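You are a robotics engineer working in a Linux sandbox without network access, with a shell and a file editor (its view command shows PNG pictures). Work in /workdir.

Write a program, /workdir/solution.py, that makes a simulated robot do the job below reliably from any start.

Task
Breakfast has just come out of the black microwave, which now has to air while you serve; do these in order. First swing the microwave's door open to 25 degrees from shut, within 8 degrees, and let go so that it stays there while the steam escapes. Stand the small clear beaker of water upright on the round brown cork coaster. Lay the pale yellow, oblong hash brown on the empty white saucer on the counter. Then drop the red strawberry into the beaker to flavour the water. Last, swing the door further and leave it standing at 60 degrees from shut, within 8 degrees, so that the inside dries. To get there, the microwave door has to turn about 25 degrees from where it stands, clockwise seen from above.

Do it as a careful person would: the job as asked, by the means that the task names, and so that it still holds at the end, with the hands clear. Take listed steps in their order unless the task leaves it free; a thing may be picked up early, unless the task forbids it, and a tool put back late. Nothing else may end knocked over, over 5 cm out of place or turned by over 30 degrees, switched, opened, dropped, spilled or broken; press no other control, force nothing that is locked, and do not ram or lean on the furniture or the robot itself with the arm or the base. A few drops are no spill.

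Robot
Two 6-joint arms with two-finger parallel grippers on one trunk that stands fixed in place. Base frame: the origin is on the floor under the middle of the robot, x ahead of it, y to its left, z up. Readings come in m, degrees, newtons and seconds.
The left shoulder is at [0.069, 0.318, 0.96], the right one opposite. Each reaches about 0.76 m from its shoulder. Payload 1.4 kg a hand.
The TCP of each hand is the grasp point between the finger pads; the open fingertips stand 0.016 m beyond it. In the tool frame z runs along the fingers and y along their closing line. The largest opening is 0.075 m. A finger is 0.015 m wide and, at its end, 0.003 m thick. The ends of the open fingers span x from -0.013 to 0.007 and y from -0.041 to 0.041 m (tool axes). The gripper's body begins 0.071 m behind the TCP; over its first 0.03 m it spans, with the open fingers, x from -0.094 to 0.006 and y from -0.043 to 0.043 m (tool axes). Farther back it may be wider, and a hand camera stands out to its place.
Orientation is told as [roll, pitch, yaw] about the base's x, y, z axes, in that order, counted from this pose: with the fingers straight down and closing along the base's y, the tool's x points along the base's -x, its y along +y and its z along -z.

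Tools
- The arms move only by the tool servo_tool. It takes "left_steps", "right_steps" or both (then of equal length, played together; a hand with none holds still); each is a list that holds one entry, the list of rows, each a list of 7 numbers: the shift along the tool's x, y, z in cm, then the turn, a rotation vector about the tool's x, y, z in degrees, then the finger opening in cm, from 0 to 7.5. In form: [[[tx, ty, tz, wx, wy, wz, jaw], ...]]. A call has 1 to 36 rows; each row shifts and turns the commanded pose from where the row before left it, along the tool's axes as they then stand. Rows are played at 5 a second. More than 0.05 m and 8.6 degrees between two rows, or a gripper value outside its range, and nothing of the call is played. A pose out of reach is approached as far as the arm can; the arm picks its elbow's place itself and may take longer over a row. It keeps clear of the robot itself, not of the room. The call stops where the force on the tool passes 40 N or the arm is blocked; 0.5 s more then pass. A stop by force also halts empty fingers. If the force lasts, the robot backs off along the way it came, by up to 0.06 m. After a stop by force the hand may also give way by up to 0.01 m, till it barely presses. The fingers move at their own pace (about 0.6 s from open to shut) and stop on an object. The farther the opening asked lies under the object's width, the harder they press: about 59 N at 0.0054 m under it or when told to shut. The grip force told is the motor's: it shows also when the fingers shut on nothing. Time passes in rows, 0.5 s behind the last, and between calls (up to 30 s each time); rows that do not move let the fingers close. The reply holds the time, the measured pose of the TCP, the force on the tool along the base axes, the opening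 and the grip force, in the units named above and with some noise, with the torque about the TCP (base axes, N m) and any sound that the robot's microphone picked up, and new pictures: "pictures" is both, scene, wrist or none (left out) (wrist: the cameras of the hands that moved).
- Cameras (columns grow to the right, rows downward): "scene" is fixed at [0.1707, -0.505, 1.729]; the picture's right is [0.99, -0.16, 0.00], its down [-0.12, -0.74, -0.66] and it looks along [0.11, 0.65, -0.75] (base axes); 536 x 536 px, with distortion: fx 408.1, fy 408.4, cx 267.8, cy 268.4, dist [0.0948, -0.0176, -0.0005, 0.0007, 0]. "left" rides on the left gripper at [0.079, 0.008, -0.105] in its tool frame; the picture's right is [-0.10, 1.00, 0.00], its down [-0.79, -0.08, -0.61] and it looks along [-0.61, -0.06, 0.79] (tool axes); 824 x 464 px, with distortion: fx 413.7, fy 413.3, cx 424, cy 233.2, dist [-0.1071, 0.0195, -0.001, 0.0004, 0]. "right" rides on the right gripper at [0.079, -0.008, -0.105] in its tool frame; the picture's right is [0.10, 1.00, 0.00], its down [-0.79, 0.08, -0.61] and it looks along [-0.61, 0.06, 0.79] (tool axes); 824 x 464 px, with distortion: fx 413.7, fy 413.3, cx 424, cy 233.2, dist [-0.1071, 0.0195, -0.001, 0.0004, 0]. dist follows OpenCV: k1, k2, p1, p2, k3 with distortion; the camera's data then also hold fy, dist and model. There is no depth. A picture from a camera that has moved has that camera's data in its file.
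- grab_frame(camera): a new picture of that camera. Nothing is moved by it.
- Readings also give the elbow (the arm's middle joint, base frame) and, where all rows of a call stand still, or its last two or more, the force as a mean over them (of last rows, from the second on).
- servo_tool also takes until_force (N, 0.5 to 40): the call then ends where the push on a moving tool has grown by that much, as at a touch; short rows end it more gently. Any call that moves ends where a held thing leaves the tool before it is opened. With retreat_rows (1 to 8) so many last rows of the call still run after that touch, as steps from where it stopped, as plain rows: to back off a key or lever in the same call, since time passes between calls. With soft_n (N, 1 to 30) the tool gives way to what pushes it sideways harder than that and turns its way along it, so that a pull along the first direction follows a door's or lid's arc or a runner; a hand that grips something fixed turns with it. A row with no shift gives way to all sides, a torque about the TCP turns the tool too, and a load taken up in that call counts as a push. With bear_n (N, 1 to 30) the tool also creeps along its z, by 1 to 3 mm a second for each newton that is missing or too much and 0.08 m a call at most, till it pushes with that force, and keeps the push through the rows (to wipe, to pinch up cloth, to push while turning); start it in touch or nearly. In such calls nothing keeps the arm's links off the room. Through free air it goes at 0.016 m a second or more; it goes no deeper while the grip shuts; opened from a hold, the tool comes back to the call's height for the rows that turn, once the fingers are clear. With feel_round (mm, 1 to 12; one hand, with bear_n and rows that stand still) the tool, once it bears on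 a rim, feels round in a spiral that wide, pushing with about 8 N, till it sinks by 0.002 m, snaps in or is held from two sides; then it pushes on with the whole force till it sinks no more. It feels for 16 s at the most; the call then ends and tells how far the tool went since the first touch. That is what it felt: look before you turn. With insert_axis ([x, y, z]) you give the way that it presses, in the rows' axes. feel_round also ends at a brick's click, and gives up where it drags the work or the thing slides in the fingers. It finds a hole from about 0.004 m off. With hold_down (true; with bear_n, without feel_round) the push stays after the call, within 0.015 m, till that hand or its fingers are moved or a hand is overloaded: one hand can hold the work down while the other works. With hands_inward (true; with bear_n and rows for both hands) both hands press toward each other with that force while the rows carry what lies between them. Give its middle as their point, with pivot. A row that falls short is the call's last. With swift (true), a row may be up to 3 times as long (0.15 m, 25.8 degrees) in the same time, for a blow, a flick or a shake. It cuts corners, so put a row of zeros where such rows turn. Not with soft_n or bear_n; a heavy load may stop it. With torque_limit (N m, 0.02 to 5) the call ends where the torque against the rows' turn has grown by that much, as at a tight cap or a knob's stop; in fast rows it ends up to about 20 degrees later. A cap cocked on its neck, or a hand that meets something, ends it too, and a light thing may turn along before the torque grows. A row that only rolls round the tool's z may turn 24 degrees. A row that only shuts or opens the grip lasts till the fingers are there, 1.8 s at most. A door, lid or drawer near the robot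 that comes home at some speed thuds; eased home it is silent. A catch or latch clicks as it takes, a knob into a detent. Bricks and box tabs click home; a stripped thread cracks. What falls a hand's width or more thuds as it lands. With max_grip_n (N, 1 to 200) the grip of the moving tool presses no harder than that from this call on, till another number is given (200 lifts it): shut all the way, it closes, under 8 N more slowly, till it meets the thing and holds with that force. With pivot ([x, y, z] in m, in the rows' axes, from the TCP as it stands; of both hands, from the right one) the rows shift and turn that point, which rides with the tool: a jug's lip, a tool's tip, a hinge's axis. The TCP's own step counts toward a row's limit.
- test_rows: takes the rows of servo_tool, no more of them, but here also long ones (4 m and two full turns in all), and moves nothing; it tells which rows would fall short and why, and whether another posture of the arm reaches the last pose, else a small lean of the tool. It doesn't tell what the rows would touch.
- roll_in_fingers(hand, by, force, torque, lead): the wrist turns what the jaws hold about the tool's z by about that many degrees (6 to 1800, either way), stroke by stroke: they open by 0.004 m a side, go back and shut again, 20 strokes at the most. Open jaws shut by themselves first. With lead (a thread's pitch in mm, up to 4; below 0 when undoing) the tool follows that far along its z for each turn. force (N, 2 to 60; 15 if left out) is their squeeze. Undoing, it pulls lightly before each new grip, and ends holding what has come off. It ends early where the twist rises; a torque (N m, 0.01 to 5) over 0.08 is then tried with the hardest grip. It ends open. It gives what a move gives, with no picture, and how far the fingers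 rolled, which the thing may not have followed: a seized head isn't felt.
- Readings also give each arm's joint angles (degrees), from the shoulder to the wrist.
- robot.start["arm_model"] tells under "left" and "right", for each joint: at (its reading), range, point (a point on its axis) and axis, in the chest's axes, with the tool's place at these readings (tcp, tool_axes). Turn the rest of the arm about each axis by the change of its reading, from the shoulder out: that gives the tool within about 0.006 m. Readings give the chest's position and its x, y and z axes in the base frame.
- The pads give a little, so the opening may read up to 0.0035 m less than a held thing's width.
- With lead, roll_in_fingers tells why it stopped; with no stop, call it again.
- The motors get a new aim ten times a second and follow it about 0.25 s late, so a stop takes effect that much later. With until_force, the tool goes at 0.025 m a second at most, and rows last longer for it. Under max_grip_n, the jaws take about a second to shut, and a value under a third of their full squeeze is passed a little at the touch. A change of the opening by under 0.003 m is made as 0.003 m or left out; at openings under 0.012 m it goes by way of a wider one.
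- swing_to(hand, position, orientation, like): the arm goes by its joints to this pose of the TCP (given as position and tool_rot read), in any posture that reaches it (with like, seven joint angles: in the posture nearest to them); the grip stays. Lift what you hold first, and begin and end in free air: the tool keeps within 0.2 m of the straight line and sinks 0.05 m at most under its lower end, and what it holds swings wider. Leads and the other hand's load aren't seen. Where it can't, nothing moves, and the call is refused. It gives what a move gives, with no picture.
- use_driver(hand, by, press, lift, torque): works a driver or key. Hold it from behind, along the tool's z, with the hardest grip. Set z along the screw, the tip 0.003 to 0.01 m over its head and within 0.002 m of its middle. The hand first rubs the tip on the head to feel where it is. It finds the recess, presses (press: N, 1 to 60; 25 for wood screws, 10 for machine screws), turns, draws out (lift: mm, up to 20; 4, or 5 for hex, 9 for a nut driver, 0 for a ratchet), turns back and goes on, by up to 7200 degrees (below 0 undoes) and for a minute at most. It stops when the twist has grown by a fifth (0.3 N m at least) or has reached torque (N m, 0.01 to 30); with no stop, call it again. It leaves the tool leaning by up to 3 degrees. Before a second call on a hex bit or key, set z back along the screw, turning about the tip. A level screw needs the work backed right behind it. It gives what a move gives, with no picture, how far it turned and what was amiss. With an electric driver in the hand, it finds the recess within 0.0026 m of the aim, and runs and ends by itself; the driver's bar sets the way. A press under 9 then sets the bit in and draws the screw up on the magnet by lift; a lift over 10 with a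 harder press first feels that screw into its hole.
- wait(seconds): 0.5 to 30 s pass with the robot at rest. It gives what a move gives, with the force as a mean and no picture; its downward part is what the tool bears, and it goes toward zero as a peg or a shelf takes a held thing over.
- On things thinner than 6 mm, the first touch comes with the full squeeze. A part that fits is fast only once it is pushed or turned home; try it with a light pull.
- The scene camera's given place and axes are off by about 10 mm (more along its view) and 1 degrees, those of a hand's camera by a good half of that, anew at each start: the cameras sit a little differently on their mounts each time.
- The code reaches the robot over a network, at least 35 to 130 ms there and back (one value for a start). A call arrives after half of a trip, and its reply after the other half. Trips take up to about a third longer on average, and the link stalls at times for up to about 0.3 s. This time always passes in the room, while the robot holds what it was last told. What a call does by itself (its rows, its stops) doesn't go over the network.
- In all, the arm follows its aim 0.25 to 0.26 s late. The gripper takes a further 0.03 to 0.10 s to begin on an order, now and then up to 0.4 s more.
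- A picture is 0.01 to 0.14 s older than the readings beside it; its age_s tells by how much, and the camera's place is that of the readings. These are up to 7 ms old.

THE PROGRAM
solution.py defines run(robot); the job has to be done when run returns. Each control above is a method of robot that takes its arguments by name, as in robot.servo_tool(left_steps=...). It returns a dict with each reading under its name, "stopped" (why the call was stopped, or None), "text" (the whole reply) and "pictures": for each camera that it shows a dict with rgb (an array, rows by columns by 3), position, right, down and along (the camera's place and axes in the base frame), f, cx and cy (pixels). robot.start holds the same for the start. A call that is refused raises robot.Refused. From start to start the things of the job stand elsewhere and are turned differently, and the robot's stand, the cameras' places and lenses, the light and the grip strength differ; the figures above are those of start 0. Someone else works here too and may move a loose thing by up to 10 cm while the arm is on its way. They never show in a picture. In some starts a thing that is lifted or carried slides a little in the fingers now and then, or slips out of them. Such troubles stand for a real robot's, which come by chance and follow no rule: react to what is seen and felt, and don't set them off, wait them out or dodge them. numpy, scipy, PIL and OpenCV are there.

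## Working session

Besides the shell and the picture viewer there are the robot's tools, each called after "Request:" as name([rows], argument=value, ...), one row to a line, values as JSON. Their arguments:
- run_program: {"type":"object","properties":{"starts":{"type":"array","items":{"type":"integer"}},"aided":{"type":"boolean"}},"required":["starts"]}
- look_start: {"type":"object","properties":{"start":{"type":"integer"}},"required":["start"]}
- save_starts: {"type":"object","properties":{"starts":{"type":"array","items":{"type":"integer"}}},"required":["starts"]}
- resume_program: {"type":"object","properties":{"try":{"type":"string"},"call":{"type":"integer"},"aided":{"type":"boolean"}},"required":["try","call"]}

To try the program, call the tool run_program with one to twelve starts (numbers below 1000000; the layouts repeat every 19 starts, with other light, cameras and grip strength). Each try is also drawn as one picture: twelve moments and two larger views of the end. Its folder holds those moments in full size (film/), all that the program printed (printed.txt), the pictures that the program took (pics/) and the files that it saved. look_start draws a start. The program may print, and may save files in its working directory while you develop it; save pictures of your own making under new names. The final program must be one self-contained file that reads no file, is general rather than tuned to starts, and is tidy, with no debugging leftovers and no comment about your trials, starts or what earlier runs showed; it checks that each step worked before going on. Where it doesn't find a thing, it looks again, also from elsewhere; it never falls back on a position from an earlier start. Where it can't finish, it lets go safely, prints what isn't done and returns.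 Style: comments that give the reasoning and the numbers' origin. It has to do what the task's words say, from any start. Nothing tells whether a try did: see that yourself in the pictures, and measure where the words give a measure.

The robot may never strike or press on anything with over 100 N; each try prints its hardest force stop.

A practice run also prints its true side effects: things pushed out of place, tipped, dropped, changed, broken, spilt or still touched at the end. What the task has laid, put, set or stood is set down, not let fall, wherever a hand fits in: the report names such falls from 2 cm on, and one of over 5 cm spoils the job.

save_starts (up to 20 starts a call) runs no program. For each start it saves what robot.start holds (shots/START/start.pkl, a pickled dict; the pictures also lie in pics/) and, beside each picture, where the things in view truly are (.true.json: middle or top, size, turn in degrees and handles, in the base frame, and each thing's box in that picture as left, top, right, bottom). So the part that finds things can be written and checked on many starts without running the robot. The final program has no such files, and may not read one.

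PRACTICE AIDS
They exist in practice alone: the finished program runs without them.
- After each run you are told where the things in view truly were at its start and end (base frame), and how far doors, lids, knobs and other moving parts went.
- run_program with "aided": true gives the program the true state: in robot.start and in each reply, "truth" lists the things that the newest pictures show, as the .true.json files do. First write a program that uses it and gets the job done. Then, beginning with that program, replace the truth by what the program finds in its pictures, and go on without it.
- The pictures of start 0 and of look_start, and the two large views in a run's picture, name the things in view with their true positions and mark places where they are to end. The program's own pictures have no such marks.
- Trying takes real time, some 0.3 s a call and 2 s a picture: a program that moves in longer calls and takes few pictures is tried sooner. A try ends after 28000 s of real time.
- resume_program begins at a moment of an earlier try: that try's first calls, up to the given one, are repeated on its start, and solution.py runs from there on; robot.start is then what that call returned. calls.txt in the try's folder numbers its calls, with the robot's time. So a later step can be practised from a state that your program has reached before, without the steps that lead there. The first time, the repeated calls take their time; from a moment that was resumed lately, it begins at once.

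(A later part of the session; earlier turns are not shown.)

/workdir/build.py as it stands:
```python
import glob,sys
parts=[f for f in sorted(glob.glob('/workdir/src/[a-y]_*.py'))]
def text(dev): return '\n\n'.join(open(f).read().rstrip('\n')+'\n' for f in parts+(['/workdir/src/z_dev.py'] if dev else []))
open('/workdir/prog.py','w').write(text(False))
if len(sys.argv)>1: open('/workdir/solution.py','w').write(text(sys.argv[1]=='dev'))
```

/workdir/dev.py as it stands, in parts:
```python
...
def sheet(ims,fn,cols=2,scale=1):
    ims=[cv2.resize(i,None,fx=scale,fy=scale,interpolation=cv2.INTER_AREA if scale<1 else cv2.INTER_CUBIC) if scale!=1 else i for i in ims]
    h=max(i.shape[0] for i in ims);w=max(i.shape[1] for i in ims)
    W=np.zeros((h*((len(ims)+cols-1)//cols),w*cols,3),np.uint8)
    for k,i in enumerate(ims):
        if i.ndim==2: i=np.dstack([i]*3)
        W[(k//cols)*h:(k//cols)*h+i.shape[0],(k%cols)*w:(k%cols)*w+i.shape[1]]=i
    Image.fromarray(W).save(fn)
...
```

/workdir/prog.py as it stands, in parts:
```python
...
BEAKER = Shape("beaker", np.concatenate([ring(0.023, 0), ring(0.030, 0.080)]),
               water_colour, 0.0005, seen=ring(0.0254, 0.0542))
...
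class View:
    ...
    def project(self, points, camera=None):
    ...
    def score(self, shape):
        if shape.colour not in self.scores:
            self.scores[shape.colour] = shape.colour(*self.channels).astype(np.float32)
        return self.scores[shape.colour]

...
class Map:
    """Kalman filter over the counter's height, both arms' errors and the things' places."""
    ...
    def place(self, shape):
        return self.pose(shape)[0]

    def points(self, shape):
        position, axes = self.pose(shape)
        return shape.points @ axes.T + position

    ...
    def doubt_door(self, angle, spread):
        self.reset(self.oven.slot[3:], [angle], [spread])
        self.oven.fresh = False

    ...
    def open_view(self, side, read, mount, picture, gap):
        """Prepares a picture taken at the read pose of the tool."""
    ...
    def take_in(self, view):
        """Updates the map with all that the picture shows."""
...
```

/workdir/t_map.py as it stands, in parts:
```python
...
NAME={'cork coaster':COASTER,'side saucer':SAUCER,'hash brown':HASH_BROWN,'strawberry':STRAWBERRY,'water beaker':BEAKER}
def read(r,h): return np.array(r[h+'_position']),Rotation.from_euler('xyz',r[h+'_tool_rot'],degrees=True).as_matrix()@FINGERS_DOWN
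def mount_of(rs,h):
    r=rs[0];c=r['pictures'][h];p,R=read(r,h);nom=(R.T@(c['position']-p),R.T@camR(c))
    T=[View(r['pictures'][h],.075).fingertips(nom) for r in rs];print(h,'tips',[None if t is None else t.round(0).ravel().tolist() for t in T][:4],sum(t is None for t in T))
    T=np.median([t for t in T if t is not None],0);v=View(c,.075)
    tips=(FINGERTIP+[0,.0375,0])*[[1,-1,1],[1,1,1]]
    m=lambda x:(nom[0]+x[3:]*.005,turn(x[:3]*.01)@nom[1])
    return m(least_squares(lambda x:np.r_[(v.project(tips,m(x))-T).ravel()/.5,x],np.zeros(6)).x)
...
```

```bash
cd /workdir && cat src/z_dev.py ov.py; cut -c1-260 runs/004_start0/log.txt | sed -n '30,110p'
```

```text
# ------------------------------------------------------------ development logging (not final)
import pickle, time, traceback
np.set_printoptions(precision=4, suppress=True, linewidth=200)
_LOG = []; _F = None; _T = {}; _N = [0]; _JOB = []
_NAME = {'cork coaster': COASTER, 'side saucer': SAUCER, 'hash brown': HASH_BROWN, 'strawberry': STRAWBERRY, 'water beaker': BEAKER}
def _log(*a):
    print(*a, file=_F, flush=True)
class _Proxy:
    def __init__(s, r): s.r = r; s.start = r.start; s.Refused = r.Refused; s.n = 0; s.note(r.start)
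    def note(s, r):
        for t in r.get('truth') or []: _T[t['name']] = t
    def servo_tool(s, **kw):
        h = 'left' if 'left_steps' in kw else 'right'; rows = np.array(kw[h + '_steps'][0])
        r = s.r.servo_tool(**kw); s.n += 1; s.note(r); _LOG.append((kw, r))
        extra = [l for l in r['text'].split('\n') if not l.startswith(('left', 'right', 'time', 'chest', 'truth'))]
        hand = [x for x in _JOB[0].hands if x.name == h][0]
        p = np.array(r[h + '_position'])
        _log(' #%d t%.1f %s n%d jaw%.1f' % (s.n, r['time'], h[0], len(rows), rows[-1, 6]), p, 'err', ((p - hand.command[0] + hand.lag[3:]) * 1000).round(1), 'F', r[h + '_force'], 'gap', r[h + '_finger_gap'], r[h + '_grip_force'],
             {k: v for k, v in kw.items() if 'steps' not in k and k != 'pictures'} or '', r['stopped'] or '', ' / '.join(extra)[:200])
        return r
def _draw(view, m, held):
    im = np.array(view.picture['rgb']).copy()
    for sh in [t.shape for t in m.standing()] + ([HANDLE, DOOR] if m.oven.known else []):
        P = m.points(sh)
        if view.depth(P).min() > .02: cv2.polylines(im, [(cv2.convexHull(view.project(P).astype(np.float32)) * 16).astype(np.int32)], True, (0, 255, 255), 1, cv2.LINE_AA, 4)
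    for s in view.sightings + held:
        for e in s.edges: cv2.circle(im, tuple(int(x) for x in e * 16), 20, (255, 0, 255) if s in held else (0, 255, 0), -1, cv2.LINE_AA, 4)
    cv2.drawContours(im, cv2.findContours((view.free < .5).astype('uint8'), cv2.RETR_LIST, cv2.CHAIN_APPROX_SIMPLE)[0], -1, (255, 0, 0), 1)
    cv2.putText(im, str(_N[0]), (5, 25), 0, .9, (255, 255, 0), 2)
    cv2.imwrite('ov_%02d.jpg' % _N[0], im[..., ::-1], [1, 88])
_look = Job.look
def _look2(self, hand, shot=None):
    view = _look(self, hand, shot); m = self.world; _N[0] += 1
    held = [view.held] if hasattr(view, 'held') else []
    _draw(view, m, held)
    err = {sh: ((m.place(sh)[:2] - _T[n]['centre'][:2] - (about_z(_T[n]['yaw'])[:2, 0] * .0046 if sh is STRAWBERRY else 0)) * 1000).round().astype(int).tolist() for n, sh in _NAME.items() if n in _T}
    _log('LOOK', _N[0], hand.name[0], 'lev %.4f door %.1f' % (m.level, m.door_angle), ' '.join('%s v%.1f s%.2f f%.1f x%.0f%s|' % (s.shape.name[:4], s.visible, s.support, s.filled, s.surprise, err.get(s.shape, '')) for s in view.sightings),
         'LOST ' + str([t.name for t in m.things.values() if not t.known]) if not all(t.known for t in m.things.values()) else '',
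         'HELD %s %s rot %s %s' % (hand.load[0].name, (hand.load[1] * 1000).round(1), np.degrees(turn_between(np.eye(3), hand.pose[1] @ hand.load[2])).round(), 'v%.1f s%.2f' % (held[0].visible, held[0].support) if held else 'unseen') if hand.load else '')
    return view
Job.look = _look2
def _wrap(cls, name, show=lambda a: ''):
    f = getattr(cls, name)
    def g(self, *a, **k):
        _log('>>', name, show(a))
        try: return f(self, *a, **k)
        except Trouble as t: _log('!!', name, t); raise
    setattr(cls, name, g)
for _n in ('pull_door', 'set_down', 'let_go', 'inspect', 'see_door'): _wrap(Job, _n)
_wrap(Job, 'pick_up', lambda a: a[0].name)
_la = Job.load_after
_sj = Hand.set_jaw
def _sj2(self, o, **k):
    if o == 0 or self.jaw == 0:
        p, R = self.pose; y = R[:, 1]
        _log('JAW', o, self.name, 'true', p, 'h%.0f t%.0f lean%.0f' % (np.degrees(np.arctan2(-y[0], y[1])), np.degrees(np.arccos(-R[2, 2])), np.degrees(np.arcsin(y[2]))), 'z-level %.4f' % (p[2] - self.world.level))
    return _sj(self, o, **k)
Hand.set_jaw = _sj2
_init = Job.__init__
def _init2(self, robot):
    _init(self, robot); _JOB[:] = [self]
Job.__init__ = _init2
_run = run
def run(robot):
    global _F
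    _F = open('log.txt', 'w'); _LOG.clear(); _N[0] = 0; _T.clear(); t0 = time.time()
    try: _run(_Proxy(robot))
    except Exception:
        _log(traceback.format_exc()); print('CRASH', traceback.format_exc()[-300:])
    finally:
        for kw, r in [(None, robot.start)] + _LOG:
            for c in (r.get('pictures') or {}).values():
                if not isinstance(c['rgb'], bytes): c['rgb'] = cv2.imencode('.png', np.array(c['rgb']))[1].tobytes()
        pickle.dump((robot.start, _LOG), open('log.pkl', 'wb')); _log('END %.0fs' % (time.time() - t0)); _F.close()
"""ov.py RUN n n n ... -> v/a.png"""
import sys,glob
from dev import *
run=glob.glob('runs/'+sys.argv[1]+'*')[0];ns=sys.argv[2:]
cols=3 if len(ns)>6 else 2
sheet([cv2.imread('%s/ov_%02d.jpg'%(run,int(n)))[...,::-1] for n in ns],'v/a.png',cols,.58 if cols==3 else .8)
 #22 t38.5 l n2 jaw7.5 [0.2415 0.3098 1.0443] err [-0.1 -0.3 -0.6] F [0.9, -1.8, 1.8] gap 0.0751 0.1   
 #23 t41.1 l n10 jaw7.5 [0.3749 0.463  1.0275] err [ 0.4 -0.9  1.9] F [-0.2, 0.5, 1.7] gap 0.0751 0.1   
 #24 t41.9 l n1 jaw7.5 [0.3749 0.463  1.0274] err [ 0.2 -0.4  0.8] F [0.4, -0.1, 2.5] gap 0.0751 0.0   
LOOK 8 l lev 0.8493 door 0.0 hand v0.9 s1.00 f0.8 x1|  
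 #25 t43.3 l n2 jaw4.2 [0.3749 0.4629 1.0274] err [ 0.2 -0.5  0.8] F [0.1, -0.7, 2.6] gap 0.042 0.0   
 #26 t45.3 l n7 jaw4.2 [0.4041 0.4637 1.0055] err [-3.5 -1.7 -5.1] F [-3.3, -2.3, -0.8] gap 0.042 0.0   
 #27 t46.0 l n1 jaw4.2 [0.4091 0.4674 1.0132] err [1.5 2.  2.6] F [-2.7, -2.1, -1.9] gap 0.042 0.1   
 #28 t46.8 l n1 jaw4.2 [0.4092 0.4667 1.0132] err [1.6 1.3 2.6] F [0.5, 0.3, 2.9] gap 0.042 0.1   
 #29 t47.6 l n1 jaw4.2 [0.4086 0.4664 1.0108] err [1.  1.  0.2] F [2.6, 3.2, 0.8] gap 0.042 0.1   
 #30 t49.5 l n6 jaw4.2 [0.4272 0.4617 0.995 ] err [-3.3 -3.  -5.3] F [-4.4, -1.1, -1.6] gap 0.042 0.1 {'until_force': 22.0}  
JAW 0 left true [0.4326 0.4579 0.9841] h-1 t64 lean-0 z-level 0.1349
 #31 t51.6 l n2 jaw0.0 [0.4283 0.4636 0.9956] err [-2.2 -1.1 -4.7] F [-2.7, -0.3, 0.6] gap 0.0119 37.2 {'max_grip_n': 40}  
 #32 t52.6 l n2 jaw0.0 [0.4283 0.4636 0.9956] err [-2.2 -1.1 -4.7] F [-1.2, -1.0, -0.1] gap 0.0119 37.0 {'max_grip_n': 40}  
 #33 t57.8 l n23 jaw0.0 [0.2814 0.5176 0.9866] err [ 3.6 -1.8 -3.3] F [3.0, -2.6, 0.7] gap 0.0116 37.0   
JAW 0.042 left true [0.2926 0.5098 0.9857] h-11 t65 lean0 z-level 0.1364
 #34 t58.9 l n2 jaw4.2 [0.2787 0.5174 0.987 ] err [ 0.9 -2.  -2.9] F [0.5, -2.6, -1.7] gap 0.0418 0.0   
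 #35 t61.1 l n8 jaw4.2 [0.2316 0.5221 1.0016] err [-0.3 -2.6 -3.9] F [1.3, -3.7, -0.9] gap 0.0418 0.0   
 #36 t62.2 l n2 jaw7.5 [0.2319 0.5226 1.0018] err [-0.  -2.1 -3.7] F [1.3, -0.5, 0.0] gap 0.0748 0.2   
 #37 t63.0 l n1 jaw7.5 [0.2319 0.5226 1.0018] err [-0.  -2.1 -3.7] F [0.6, -0.9, -1.5] gap 0.0748 0.0   
LOOK 9 l lev 0.8497 door 24.5 sauc v0.6 s0.85 f1.0 x0[-1, 1]| hash v1.0 s0.95 f0.9 x2[-2, 1]| stra v1.0 s1.00 f0.9 x3[0, 0]| beak v1.0 s0.75 f0.6 x0[86, 116]| hand v0.8 s1.00 f0.8 x0|  
>> see_door 
>> pick_up beaker
 #38 t70.8 l n28 jaw7.5 [0.4755 0.1187 0.9695] err [-0.9  1.1 -2. ] F [0.6, 0.7, 1.9] gap 0.0748 0.0   
 #39 t71.7 l n2 jaw7.5 [0.4756 0.1186 0.9695] err [-0.4  0.5 -1. ] F [-2.4, 2.4, -0.3] gap 0.0748 0.1   
 #40 t72.5 l n1 jaw7.5 [0.4756 0.1185 0.9695] err [-0.4  0.4 -1. ] F [-3.0, 1.8, 0.4] gap 0.0748 0.0   
LOOK 10 l lev 0.8495 door 24.4 stra v1.0 s0.98 f0.9 x1[0, -1]| beak v1.0 s0.83 f0.5 x2[42, -137]|  
 #41 t74.2 l n2 jaw7.5 [0.4756 0.1184 0.9695] err [-0.4  0.3 -1. ] F [-2.9, 1.8, -0.7] gap 0.0748 0.0   
 #42 t75.4 l n3 jaw7.5 [0.4756 0.1184 0.9698] err [ 0.6 -0.4 -0.5] F [-1.5, 0.5, -0.7] gap 0.0748 0.1   
 #43 t76.4 l n2 jaw7.5 [0.4756 0.1184 0.9697] err [ 0.6 -0.4 -0.6] F [-0.9, 1.2, -0.4] gap 0.0748 0.1   
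!! pick_up the beaker has been moved
>> pick_up beaker
 #44 t79.6 l n13 jaw7.5 [0.2416 0.3048 1.04  ] err [-0.3 -3.2 -4.3] F [0.4, -1.2, -2.8] gap 0.0748 0.1   
 #45 t83.1 r n11 jaw7.5 [ 0.4312 -0.167   0.9669] err [-3.7 -4.2  0.3] F [-4.1, -3.0, -0.4] gap 0.0751 0.1   
 #46 t84.1 r n2 jaw7.5 [ 0.4312 -0.167   0.967 ] err [-1.8 -2.1  0.2] F [-3.2, -2.8, -1.2] gap 0.0751 0.0   
 #47 t84.9 r n1 jaw7.5 [ 0.4313 -0.167   0.967 ] err [-1.7 -2.1  0.2] F [-2.5, -1.6, 0.0] gap 0.0751 0.2   
LOOK 11 r lev 0.8496 door 24.4 stra v1.0 s1.00 f1.0 x1[-1, -2]| beak v1.0 s0.95 f1.0 x0[2, 2]|  
 #48 t86.6 r n2 jaw7.5 [ 0.4313 -0.1669  0.9671] err [-1.7 -2.   0.3] F [-3.2, -1.8, -1.5] gap 0.0751 0.0   
 #49 t87.8 r n3 jaw7.5 [ 0.4317 -0.1678  0.9675] err [ 0.4 -0.9  0.4] F [-1.0, -0.4, -1.0] gap 0.0751 0.0   
 #50 t88.8 r n2 jaw7.5 [ 0.4317 -0.1679  0.9675] err [ 0.4 -1.   0.4] F [-0.9, -0.6, 0.2] gap 0.0751 0.0   
!! pick_up the beaker has been moved
>> pick_up beaker
 #51 t91.4 r n10 jaw7.5 [ 0.2442 -0.2572  1.0385] err [3.7 1.6 0. ] F [2.3, 1.6, 2.3] gap 0.0751 0.1   
 #52 t95.7 r n13 jaw7.5 [ 0.3938 -0.0307  0.9685] err [-2.2 -4.4  1.9] F [-3.7, -5.6, -1.9] gap 0.0751 0.1   
 #53 t96.7 r n2 jaw7.5 [ 0.3939 -0.0306  0.9685] err [-1.  -2.1  1. ] F [-2.2, -3.0, -1.5] gap 0.0751 0.2   
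 #54 t97.5 r n1 jaw7.5 [ 0.394  -0.0305  0.9685] err [-0.9 -2.   1. ] F [-2.9, -4.1, -1.7] gap 0.0751 0.2   
LOOK 12 r lev 0.8500 door 24.4 coas v0.5 s0.97 f1.0 x1[0, 0]| hash v1.0 s1.00 f0.9 x0[-1, 0]| stra v0.6 s0.97 f0.9 x0[-1, -1]| beak v1.0 s0.91 f1.1 x3[2, 0]|  
 #55 t99.9 r n7 jaw7.5 [ 0.4157 -0.0211  0.94  ] err [1.  2.4 4.5] F [1.1, 2.3, 2.4] gap 0.0751 0.1 {'until_force': 22.0}  
 #56 t100.7 r n1 jaw7.5 [ 0.4151 -0.0227  0.9344] err [ 0.4  0.8 -1.1] F [0.4, 2.2, 0.7] gap 0.0751 0.1   
 #57 t101.5 r n1 jaw7.5 [ 0.4147 -0.0232  0.9339] err [-0.   0.3 -1.6] F [-2.3, -1.4, -0.5] gap 0.0751 0.0   
 #58 t102.3 r n1 jaw7.5 [ 0.4149 -0.0235  0.9342] err [ 0.2 -0.  -1.3] F [-2.5, -2.5, -0.2] gap 0.0751 0.0   
 #59 t103.0 r n1 jaw7.5 [ 0.4145 -0.024   0.9341] err [-0.2 -0.5 -1.4] F [-2.2, -2.8, -2.0] gap 0.0751 0.1   
 #60 t103.8 r n1 jaw7.5 [ 0.4145 -0.024   0.9341] err [-0.2 -0.5 -1.4] F [-3.4, -2.3, -1.7] gap 0.0751 0.1   
LOOK 13 r lev 0.8502 door 24.4 coas v0.4 s1.00 f1.0 x5[1, -1]| hash v1.0 s1.00 f0.9 x2[0, -1]| stra v0.4 s0.96 f0.8 x1[-2, -2]| beak v1.0 s0.72 f1.0 x2[1, 0]|  
 #61 t106.2 r n7 jaw7.5 [ 0.4325 -0.0222  0.9084] err [-1.5 -0.9  4.8] F [-1.2, -0.4, 0.6] gap 0.0751 0.0 {'until_force': 22.0}  
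 #62 t107.1 r n1 jaw7.5 [ 0.4326 -0.0223  0.9016] err [-1.4 -1.  -2. ] F [-2.4, 0.0, -0.1] gap 0.0751 0.1   
 #63 t107.9 r n1 jaw7.5 [ 0.4331 -0.0219  0.9018] err [-0.9 -0.6 -1.8] F [-4.2, -2.7, -0.9] gap 0.0751 0.1   
 #64 t108.6 r n1 jaw7.5 [ 0.4343 -0.0213  0.9023] err [ 0.3 -0.  -1.3] F [-3.6, -2.4, -0.8] gap 0.0751 0.0   
 #65 t109.4 r n1 jaw7.5 [ 0.4344 -0.0213  0.9023] err [ 0.4 -0.  -1.3] F [-2.5, -2.0, 0.2] gap 0.0751 0.1   
LOOK 14 r lev 0.8501 door 24.4 hash v1.0 s0.97 f0.9 x0[0, 0]|  
 #66 t110.8 r n2 jaw7.5 [ 0.4345 -0.0212  0.9023] err [ 0.5  0.1 -1.3] F [-3.8, -2.6, -0.8] gap 0.0751 0.1   
 #67 t113.8 r n12 jaw7.5 [ 0.3997 -0.0288  0.958 ] err [  2.2   0.1 -10.4] F [-1.3, -0.6, -3.7] gap 0.0751 0.0   
 #68 t114.8 r n2 jaw7.5 [ 0.3997 -0.0288  0.958 ] err [  2.2   0.1 -10.4] F [0.7, 0.0, -2.9] gap 0.0751 0.1   
!! pick_up the beaker is not in front of the hand
>> pick_up beaker
 #69 t118.0 r n13 jaw7.5 [ 0.245  -0.2562  1.0375] err [ 4.4  2.3 -1.6] F [1.0, 1.3, 2.2] gap 0.0751 0.0   
 #70 t122.3 r n13 jaw7.5 [ 0.3946 -0.0322  0.9678] err [-2.9 -3.5 -0.8] F [-3.1, -3.0, -1.8] gap 0.0751 0.0   
 #71 t123.2 r n2 jaw7.5 [ 0.3947 -0.0322  0.9678] err [-1.3 -1.7 -0.4] F [-2.4, -2.8, -1.6] gap 0.0751 0.1   
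 #72 t124.0 r n1 jaw7.5 [ 0.3947 -0.0322  0.9679] err [-1.3 -1.7 -0.3] F [-2.5, -4.3, -1.9] gap 0.0751 0.0   
LOOK 15 r lev 0.8502 door 24.4 coas v0.5 s1.00 f1.0 x2[1, 0]| hash v1.0 s1.00 f0.9 x0[0, 0]| stra v0.5 s1.00 f1.0 x1[-2, -1]| beak v1.0 s0.94 f1.1 x0[1, 0]|  
 #73 t126.5 r n7 jaw7.5 [ 0.4148 -0.0214  0.942 ] err [0.1 2.6 5.8] F [-0.8, 0.7, 1.1] gap 0.0751 0.0 {'until_force': 22.0}  
 #74 t127.2 r n1 jaw7.5 [ 0.4162 -0.0227  0.9371] err [1.5 1.3 0.9] F [1.9, 2.5, 2.1] gap 0.0751 0.2   
 #75 t128.0 r n1 jaw7.5 [ 0.4152 -0.0238  0.9348] err [ 0.5  0.2 -1.4] F [1.5, 2.6, 2.0] gap 0.0751 0.2   
 #76 t128.8 r n1 jaw7.5 [ 0.415  -0.0241  0.9348] err [ 0.3 -0.1 -1.4] F [0.2, -0.5, 0.0] gap 0.0751 0.1   
 #77 t129.6 r n1 jaw7.5 [ 0.4142 -0.0239  0.9347] err [-0.5  0.1 -1.5] F [-1.7, -1.7, -0.1] gap 0.0751 0.1   
 #78 t130.3 r n1 jaw7.5 [ 0.4142 -0.0239  0.9347] err [-0.5  0.1 -1.5] F [-2.1, -1.1, -0.6] gap 0.0751 0.1   
LOOK 16 r lev 0.8503 door 24.4 coas v0.4 s1.00 f1.0 x1[1, 0]| hash v1.0 s1.00 f0.9 x0[0, 0]| stra v0.4 s1.00 f0.9 x0[-3, -1]| beak v1.0 s0.73 f1.1 x0[1, 0]|  
 #79 t133.0 r n7 jaw7.5 [ 0.4315 -0.0218  0.9054] err [-1.5 -0.9  1.4] F [-5.5, -3.7, -0.1] gap 0.0751 0.0 {'until_force': 22.0}  
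 #80 t133.8 r n1 jaw7.5 [ 0.4343 -0.0203  0.9059] err [1.3 0.6 1.9] F [1.1, 2.7, 2.0] gap 0.0751 0.0   
 #81 t134.5 r n1 jaw7.5 [ 0.4338 -0.0207  0.9039] err [ 0.8  0.2 -0.1] F [-0.6, 0.5, 1.6] gap 0.0751 0.1   
 #82 t135.3 r n1 jaw7.5 [ 0.4338 -0.0207  0.9038] err [ 0.8  0.2 -0.2] F [0.0, 0.1, 1.5] gap 0.0751 0.2   
LOOK 17 r lev 0.8503 door 24.4 hash v1.0 s0.98 f0.9 x1[0, 0]|  
```

```bash
cd /workdir && python ov.py 004 9 10 11 12 13 14
```

```text
(no output)
```

View /workdir/v/a.png

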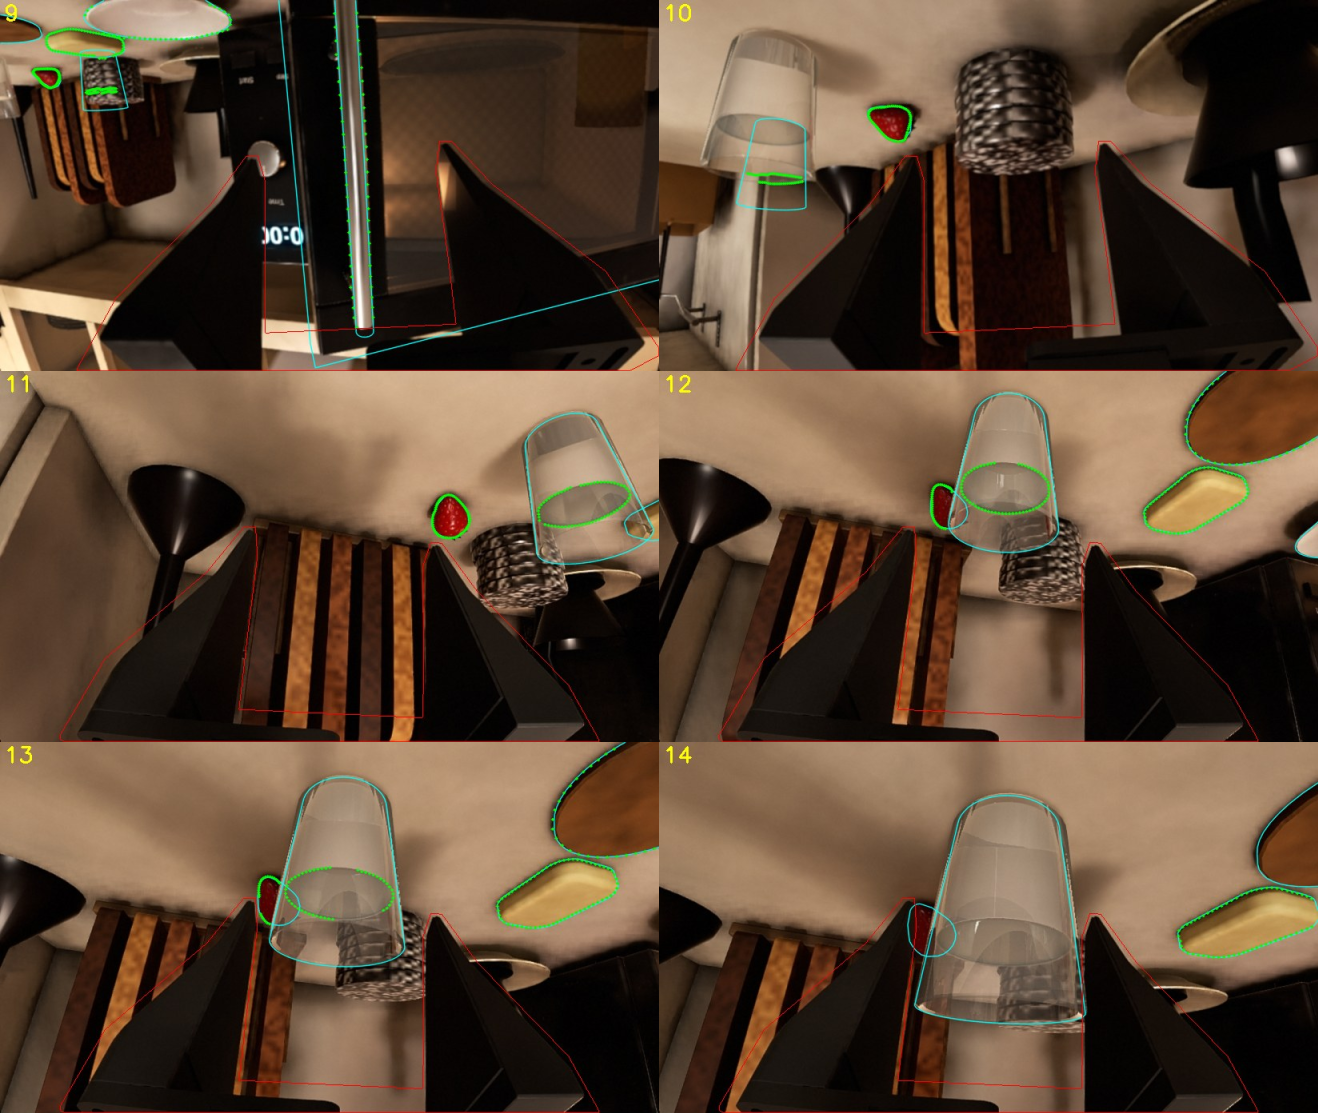

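```bash
cd /workdir && cat dev.py | head -60; cat t_map.py | head -50; cat src/d_room.py
```

```text
import numpy as np,cv2,pickle,json
from PIL import Image
from scipy.spatial.transform import Rotation as Rot
np.set_printoptions(precision=4,suppress=True,linewidth=160)
def camR(c): return np.array([c['right'],c['down'],c['along']],float).T
def proj(c,P,R=None,t=None):
    R=camR(c) if R is None else R; t=np.array(c['position']) if t is None else t
    X=(np.asarray(P,float)-t)@R; z=np.maximum(X[...,2],1e-3); x=X[...,0]/z;y=X[...,1]/z; r2=np.minimum(x*x+y*y,2.5)
    k1,k2,p1,p2,k3=c['dist']; g=1+k1*r2+k2*r2*r2
    return np.stack([c['f']*(x*g+2*p1*x*y+p2*(r2+2*x*x))+c['cx'],c['fy']*(y*g+p1*(r2+2*y*y)+2*p2*x*y)+c['cy']],-1)
def circ(c,r,z,n=48):
    a=np.linspace(0,2*np.pi,n,endpoint=False); return np.c_[c[0]+r*np.cos(a),c[1]+r*np.sin(a),np.full(n,z)]
def curves(things):
    out=[]
    for t in things:
        n=t['name'];c=t['centre']
        if n=='cork coaster': out.append(circ(c,.047,.856))
        if n=='side saucer': out.append(circ(c,.061,.875))
        if n=='water beaker': out+= [circ(c,.029,c[2]+.04),circ(c,.024,c[2]-.04)]
        if n=='strawberry': out.append(circ(c,.017,c[2]))
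        if n=='hash brown':
            a=np.radians(t['yaw']);u=np.array([np.cos(a),np.sin(a),0]);v=np.array([-u[1],u[0],0])
            out.append(np.array([np.array(c)+u*.04*i+v*.027*j for i,j in((1,1),(1,-1),(-1,-1),(-1,1))]))
        if n=='microwave door':
            h=np.array(t['handles'][0]);out.append(h+np.outer(np.r_[np.linspace(-.08,.08,8),np.linspace(.08,-.08,8)],[0,0,1]))
    return out
def overlay(c,things,R=None,t=None):
    im=c['rgb'].copy()
    for P in curves(things):
        if ((P-c['position'])@camR(c))[:,2].min()<0.02: continue
        cv2.polylines(im,[np.round(proj(c,P,R,t)*16).astype(np.int32)],True,(0,255,0),1,cv2.LINE_AA,4)
    return im
def sheet(ims,fn,cols=2,scale=1):
    ims=[cv2.resize(i,None,fx=scale,fy=scale,interpolation=cv2.INTER_AREA if scale<1 else cv2.INTER_CUBIC) if scale!=1 else i for i in ims]
    h=max(i.shape[0] for i in ims);w=max(i.shape[1] for i in ims)
    W=np.zeros((h*((len(ims)+cols-1)//cols),w*cols,3),np.uint8)
    for k,i in enumerate(ims):
        if i.ndim==2: i=np.dstack([i]*3)
        W[(k//cols)*h:(k//cols)*h+i.shape[0],(k%cols)*w:(k%cols)*w+i.shape[1]]=i
    Image.fromarray(W).save(fn)
def rays(c,uv,R=None):
    K=np.array([[c['f'],0,c['cx']],[0,c['fy'],c['cy']],[0,0,1]])
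    n=cv2.undistortPoints(np.asarray(uv,float).reshape(-1,1,2),K,np.array(c['dist'],float)).reshape(-1,2)
    return np.c_[n,np.ones(len(n))]@(camR(c) if R is None else R).T
def start(s): return pickle.load(open(f'/workdir/shots/{s}/start.pkl','rb'))
def truth(s):
    out={}
    for c in('scene','left','right'):
        for t in json.load(open(f'/workdir/shots/{s}/pics/000_{c}.true.json'))['things']: out[t['name']]=t
    return out
def line(im,c,a,b,col=(0,255,0)):
    P=np.linspace(a,b,30); ok=((P-c['position'])@camR(c))[:,2]>0.02
    if ok.sum()>1: cv2.polylines(im,[np.round(proj(c,P[ok])*16).astype(np.int32)],False,col,1,cv2.LINE_AA,4)
def box(im,c,lo,hi,col=(0,255,0)):
    for ax in range(3):
        for i in(0,1):
            for j in(0,1):
                a=np.array(lo,float);o=[k for k in range(3) if k!=ax]
                a[o[0]]=(lo,hi)[i][o[0]];a[o[1]]=(lo,hi)[j][o[1]];b=a.copy();b[ax]=hi[ax];line(im,c,a,b,col)
import sys,time
from dev import *
import prog as S
from prog import *
NAME={'cork coaster':COASTER,'side saucer':SAUCER,'hash brown':HASH_BROWN,'strawberry':STRAWBERRY,'water beaker':BEAKER}
def read(r,h): return np.array(r[h+'_position']),Rotation.from_euler('xyz',r[h+'_tool_rot'],degrees=True).as_matrix()@FINGERS_DOWN
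def mount_of(rs,h):
    r=rs[0];c=r['pictures'][h];p,R=read(r,h);nom=(R.T@(c['position']-p),R.T@camR(c))
    T=[View(r['pictures'][h],.075).fingertips(nom) for r in rs];print(h,'tips',[None if t is None else t.round(0).ravel().tolist() for t in T][:4],sum(t is None for t in T))
    T=np.median([t for t in T if t is not None],0);v=View(c,.075)
    tips=(FINGERTIP+[0,.0375,0])*[[1,-1,1],[1,1,1]]
    m=lambda x:(nom[0]+x[3:]*.005,turn(x[:3]*.01)@nom[1])
    return m(least_squares(lambda x:np.r_[(v.project(tips,m(x))-T).ravel()/.5,x],np.zeros(6)).x)
def draw(view,m):
    im=view.picture['rgb'].copy()
    for sh in [t.shape for t in m.standing()]+([HANDLE,DOOR] if m.oven.known else []):
        P=m.points(sh)
        if view.depth(P).min()>.02: cv2.polylines(im,[(cv2.convexHull(view.project(P).astype(np.float32))*16).astype(np.int32)],True,(0,255,255),1,cv2.LINE_AA,4)
    for s in view.sightings:
        for e in s.edges: cv2.circle(im,tuple((e*16).astype(int)),20,(0,255,0),-1,cv2.LINE_AA,4)
    cv2.drawContours(im,cv2.findContours((view.free<.5).astype('uint8'),cv2.RETR_LIST,cv2.CHAIN_APPROX_SIMPLE)[0],-1,(255,0,0),1)
    return im
def go(run,verbose=True):
    L=pickle.load(open(f'runs/{run}/log.pkl','rb'));T={t['name']:t for t in L[0][2]['truth']}
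    looks=[(c[0],r) for t,c,r in L if t=='look']
    mt={h:mount_of([r for k,r in looks if k==h],h) for h in('left','right')}
    m=Map();ims=[];views=[]
    for h,r in looks:
        t0=time.time();v=m.open_view(1 if h=='left' else -1,read(r,h),mt[h],r['pictures'][h],r[h+'_finger_gap']);m.take_in(v);views.append(v)
        if verbose: print(h[0],'%.1fs'%(time.time()-t0),' '.join('%s v%.1f s%.2f f%.1f x%.0f|'%(s.shape.name[:4],s.visible,s.support,s.filled,s.surprise) for s in v.sightings))
        ims.append(draw(v,m))
    print(run,'level %.4f'%m.level,'oven',m.state[m.oven.slot],T['microwave door'].get('pivot'))
    for n,sh in NAME.items():
        if n in T: print('  ',n,m.things[sh].known,((m.place(sh)[:2]-T[n]['centre'][:2])*1000).round(1),'yaw %.0f true %.0f'%(m.heading(m.things[sh]),T[n]['yaw']))
    return m,ims,views
if __name__=='__main__':
    for run in sys.argv[1:]:
        m,ims,_=go(run,len(sys.argv)==2)
    sheet([ims[i] for i in (0,1,2,5,10,11,12,13)],'v/m.png',2,0.8)
# ---------------------------------------------------------------------------- obstacles

class Clutter:
    """The unknown things on the counter: a block from which each picture carves what it
    shows to be empty, namely the whole line of sight to every pixel of bare counter."""
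    STEP = 0.005
    CORNER = np.array([0.33, -0.40, 0.0])  # z counts from the counter
    SIZE = (90, 146, 56)  # up to x = 0.78, to the microwave's side, and 0.28 high

    def __init__(self, world):
        self.world = world
        self.heights = np.full(self.SIZE[:2], self.SIZE[2])  # in steps
        self.field = None

    def carve(self, view):
        world = self.world
        light, red, blue = view.channels
        shade = np.clip(light, -0.9, 0.15)
        bare = (light > -1.1) & (abs(red + 0.13 * shade) < 0.09) & (abs(blue - 0.17 * shade) < 0.09)
        # The erosion removes speckles, and leaves room for the error of the camera's place.
        bare = cv2.erode(bare.astype(np.uint8), np.ones((5, 5))) * view.free
        # The line of sight to a known thing is empty as far as that thing.
        empty_to = np.where(bare, 9.0, 0.0).astype(np.float32)
        cells = np.argwhere(np.arange(self.SIZE[2]) < self.heights[..., None])
        points = self.CORNER + (cells + 0.5) * self.STEP + world.level * UP
        empty = np.zeros(len(cells), bool)
        for thing in world.standing():
            corners = world.points(thing.shape)
            if thing.fresh and view.depth(corners).min() > 0.03:
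                empty_to = np.maximum(empty_to, view.cover(corners) * view.free
                                      * np.float32(np.median(view.depth(corners))))
            foot = cv2.convexHull(corners[:, :2].astype(np.float32))
            low = np.flatnonzero((cells[:, 2] == 0) & (norm((points - corners.mean(axis=0))[:, :2]) < 0.08))
            empty[low] |= np.array([cv2.pointPolygonTest(foot, tuple(point), True) > -0.006
                                    for point in points[low, :2]], bool)
        column, row = np.round(view.project(points)).astype(int).T
        depth = view.depth(points)
        inside = (column >= 0) & (column < view.size[0]) & (row >= 0) & (row < view.size[1]) & (depth > 0.03)
        empty[inside] |= depth[inside] < empty_to[row[inside], column[inside]]
        # Things stand on the counter, so a column ends at its lowest empty cell.
        np.minimum.at(self.heights, tuple(cells[empty, :2].T), cells[empty, 2])
        self.field = None

    def distance(self, points):
        if self.field is None:
            heights = ndimage.grey_opening(self.heights, 3)  # no thing is thinner than 3 steps
            solid = np.arange(self.SIZE[2]) < heights[..., None]
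            self.field = (ndimage.distance_transform_edt(~solid) - 0.5) * self.STEP
        cells = (points - self.CORNER - self.world.level * UP) / self.STEP - 0.5
        within = np.clip(cells, 0, np.array(self.SIZE) - 1)
        inner = ndimage.map_coordinates(self.field, np.moveaxis(within, -1, 0), order=1)
        return np.where(inner > 0, np.hypot(inner, norm(cells - within) * self.STEP),
                        inner + norm(cells - within) * self.STEP)


def box_distance(points, low, high):
    beyond = np.maximum(np.subtract(low, points), np.subtract(points, high))
    return norm(np.maximum(beyond, 0)) + np.minimum(beyond.max(axis=-1), 0)


def post_distance(points, foot, radius, height):
    """Distance to an upright cylinder."""
    offset = points - foot
    return box_distance(np.stack([norm(offset[..., :2]), offset[..., 2]], axis=-1),
                        [-1, 0], [radius, height])


# The kitchen in the microwave's axes (low and high corner), measured in the scene pictures.
FURNITURE = (
    OVEN_BOX,
    ([-0.023, -0.462, 0.14], [0.0, -0.42, 0.184]),  # the microwave's dial
    ([0.05, -2.0, 0.37], [1.0, 1.0, 2.0]),  # wall cabinet
    ([-0.08, -2.0, 0.26], [1.0, -1.15, 2.0]),  # shelf in the right corner
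    ([-0.14, 0.0, 0.0], [1.0, 1.0, 0.16]),  # what stands left of the microwave
    ([-2.0, 0.12, -1.0], [1.0, 1.0, 2.0]),  # left wall
    ([-2.0, -0.6, -1.0], [-0.60, 1.0, 0.36]),  # stove and kettle behind the left arm
)
COUNTER_BOX = ([-0.185, -2.0, -1.0], [1.0, 1.0, 0.0])
# The robot's own stand (base frame): the plate under the arms and the camera mast.
ROBOT_STAND = (([-0.3, -0.5, 0.0], [0.13, 0.5, 0.9]), ([-0.03, -0.03, 0.0], [0.03, 0.03, 2.0]))

# The hand as spheres (x, y, z, radius) in tool axes, from the given sizes and from pictures.
# A finger's sections: z, far edge x (the near edge is at 0.007) and thickness.
FINGER_SECTIONS = ((0.0145, -0.005, 0.003), (0.007, -0.011, 0.005), (-0.003, -0.020, 0.007),
                   (-0.018, -0.030, 0.011), (-0.033, -0.039, 0.017), (-0.048, -0.052, 0.022))
FINGER_SPHERES = np.array([[x, thick / 2, z, thick / 2] for z, far, thick in FINGER_SECTIONS
                           for x in (0.007 - thick / 2, far + thick / 2)]
                          + [[-0.005, 0.012, -0.064, 0.012], [-0.08, 0.006, -0.062, 0.008]])
BODY_SPHERES = np.array([[x, y, -0.082, 0.022] for x in (-0.075, -0.044, -0.013) for y in (-0.024, 0.024)]
                        + [[-0.088, y, z, 0.01] for y in (-0.037, 0.037) for z in (-0.069, -0.095)]
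                        + [[-0.044, 0, -0.125, 0.036], [-0.044, 0, -0.166, 0.036],  # wrist motors
                           [0.02, 0, -0.12, 0.022], [0.055, 0, -0.12, 0.022], [0.091, 0, -0.118, 0.029]])


def arm_spheres(side, position, axes, gap, load=np.zeros((0, 4))):
    """Centres (one row of them per pose) and radii of the load, the hand and the arm."""
    finger = FINGER_SPHERES + [0, gap / 2, 0, 0]
    tool = np.concatenate([load, finger, finger * [1, -1, 1, 1], BODY_SPHERES])
    chain = Chain(side, joints_for(side, position, axes))
    links = [(chain.wrist - 0.06 * chain.flap, 0.04), (chain.knuckle, 0.04)]
    links += [(chain.knuckle + share * (chain.bend - chain.knuckle), 0.036) for share in (0.2, 0.4, 0.6, 0.8)]
    links += [(chain.elbow + share * (chain.shoulder - chain.elbow), 0.045) for share in (0, 0.25, 0.5, 0.75, 1)]
    centres = np.concatenate([position[:, None] + tool[:, :3] @ np.swapaxes(axes, 1, 2),
                              np.stack([centre for centre, _ in links], axis=1)], axis=1)
    return centres, np.concatenate([tool[:, 3], [radius for _, radius in links]])


def load_spheres(shape, position, axes):
    """A held thing at this pose in the tool, as small spheres on its surface."""
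    points = shape.points[::max(len(shape.points) // 24, 1)] @ axes.T + position
    if shape is BEAKER:  # its points are two rings, so the wall between them is added
        points = np.concatenate([points, (points[:12] + points[12:]) / 2])
    return np.concatenate([points, np.full((len(points), 1), 0.001)], axis=1)


class Room:
    """Answers how far an arm is from everything that it must not touch."""
    # Before the microwave is found, it is taken to stand as near as the arms have room for.
    NEAREST_OVEN = (np.array([0.42, 0.80, COUNTER_HEIGHT]), np.eye(3))

    def __init__(self, world):
        self.world = world
        self.clutter = None

    def distance(self, points, without, door_angles):
        world = self.world
        hinge, axes = world.pose(OVEN) if world.oven.known else self.NEAREST_OVEN
        local = (points - hinge) @ axes
        parts = [box_distance(local, *box) for box in FURNITURE]
        on_door = local @ about_z(-door_angles)
        parts.append(box_distance(on_door, *DOOR_BOX))
        if HANDLE not in without:
            parts.append(post_distance(on_door, HANDLE_AT + HANDLE_FOOT * UP, HANDLE_RADIUS,
                                       HANDLE_TOP - HANDLE_FOOT))
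        for thing in world.standing():
            if thing.shape not in without:
                position, turned = world.pose(thing.shape)
                corners = thing.shape.points
                parts.append(box_distance((points - position) @ turned, corners.min(axis=0), corners.max(axis=0))
                             if thing.shape is HASH_BROWN
                             else post_distance(points, position, thing.shape.radius, thing.shape.height))
        # Before the survey, anything as tall as the beaker may stand anywhere on the counter.
        parts.append(self.clutter.distance(points) if self.clutter else
                     box_distance(local, COUNTER_BOX[0], [1.0, 1.0, BEAKER.height]))
        return np.min(parts, axis=0), box_distance(local, *COUNTER_BOX)

    def clearance(self, hand, position, axes, gap=None, load=None, without=(), door_angles=None):
        """The least distance for each tool pose.

        The fingers and their load are meant to come close to the counter, so for them it
        counts as 0.015 farther away than it is, as long as they are above it.
        """
        load = hand.load_spheres() if load is None else load
        centres, radii = arm_spheres(hand.side, position, axes, hand.gap if gap is None else gap, load)
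        door_angles = self.world.door_angle if door_angles is None else door_angles
        others, counter = self.distance(centres, without, door_angles)
        counter = counter - radii
        gripping = len(load) + 2 * len(FINGER_SPHERES)
        counter[:, :gripping] += 0.015 * (counter[:, :gripping] > -0.004)
        parts = [others - radii, counter]
        # The robot itself: its stand, the other arm, and the hand against its own upper arm.
        parts += [box_distance(centres[:, :-2], *box) - radii[:-2] for box in ROBOT_STAND]
        other_centres, other_radii = hand.other.spheres()
        thick = other_radii > 0.01
        parts += [norm(centres - centre) - radii - radius - 0.02
                  for centre, radius in zip(other_centres[0, thick], other_radii[thick])]
        parts += [norm(centres[:, :-11] - centres[:, link, None]) - radii[:-11] - radii[link]
                  for link in (-1, -2, -3, -4)]
        return np.min([part.min(axis=1) for part in parts], axis=0)
```

```bash
cd /workdir && python build.py >/dev/null; cat > t_rep.py <<'E'
"""replay the looks of a run (no held things)"""
import sys,glob
from dev import *
from prog import *
from t_map import read,mount_of,NAME,draw
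def load(run):
    st,L=pickle.load(open(glob.glob('runs/'+run+'*')[0]+'/log.pkl','rb'));out=[]
    for kw,r in L:
        if kw.get('pictures'):
            h='left' if 'left_steps' in kw else 'right'
            c=r['pictures'][h];c['rgb']=cv2.imdecode(np.frombuffer(c['rgb'],np.uint8),1);out.append((h,r))
    return st,out
def go(run,upto=99):
    st,looks=load(run);T={t['name']:t for t in st['truth']}
    mt={h:mount_of([r for k,r in looks[:7] if k==h],h) for h in('left','right')}
    m=Map();views=[]
    for i,(h,r) in enumerate(looks[:upto]):
        v=m.open_view(1 if h=='left' else -1,read(r,h),mt[h],r['pictures'][h],r[h+'_finger_gap'])
        if i==8: m.doubt_door(24,2)
        m.take_in(v);views.append(v)
        err={sh:((m.place(sh)[:2]-T[n]['centre'][:2])*1000).round().astype(int).tolist() for n,sh in NAME.items() if n in T}
        print(i+1,h[0],' '.join('%s v%.1f s%.2f f%.1f x%.0f%s|'%(s.shape.name[:4],s.visible,s.support,s.filled,s.surprise,err.get(s.shape,'')) for s in v.sightings))
    return m,views
if __name__=='__main__':
    m,views=go(sys.argv[1])
    ims=[]
    for i in (2,4,11,12,13):
        v=views[i];P=v.project(m.points(BEAKER));c=P.mean(0).astype(int);r=int(np.ptp(P,axis=0).max()*.65)
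        def crop(a): return cv2.resize(cv2.getRectSubPix(a,(2*r,2*r),tuple(map(float,c))),(260,260))
        ims.append([crop(np.array(v.picture['rgb'])),crop((np.clip(v.score(BEAKER)*100+80,0,255)).astype('uint8')),crop(np.clip(v.channels[0]*150+160,0,255).astype('uint8'))])
    sheet([i[k] for k in range(3) for i in ims],'v/a.png',5)
E
python t_rep.py 004 >/dev/null
```

```text
(no output)
```

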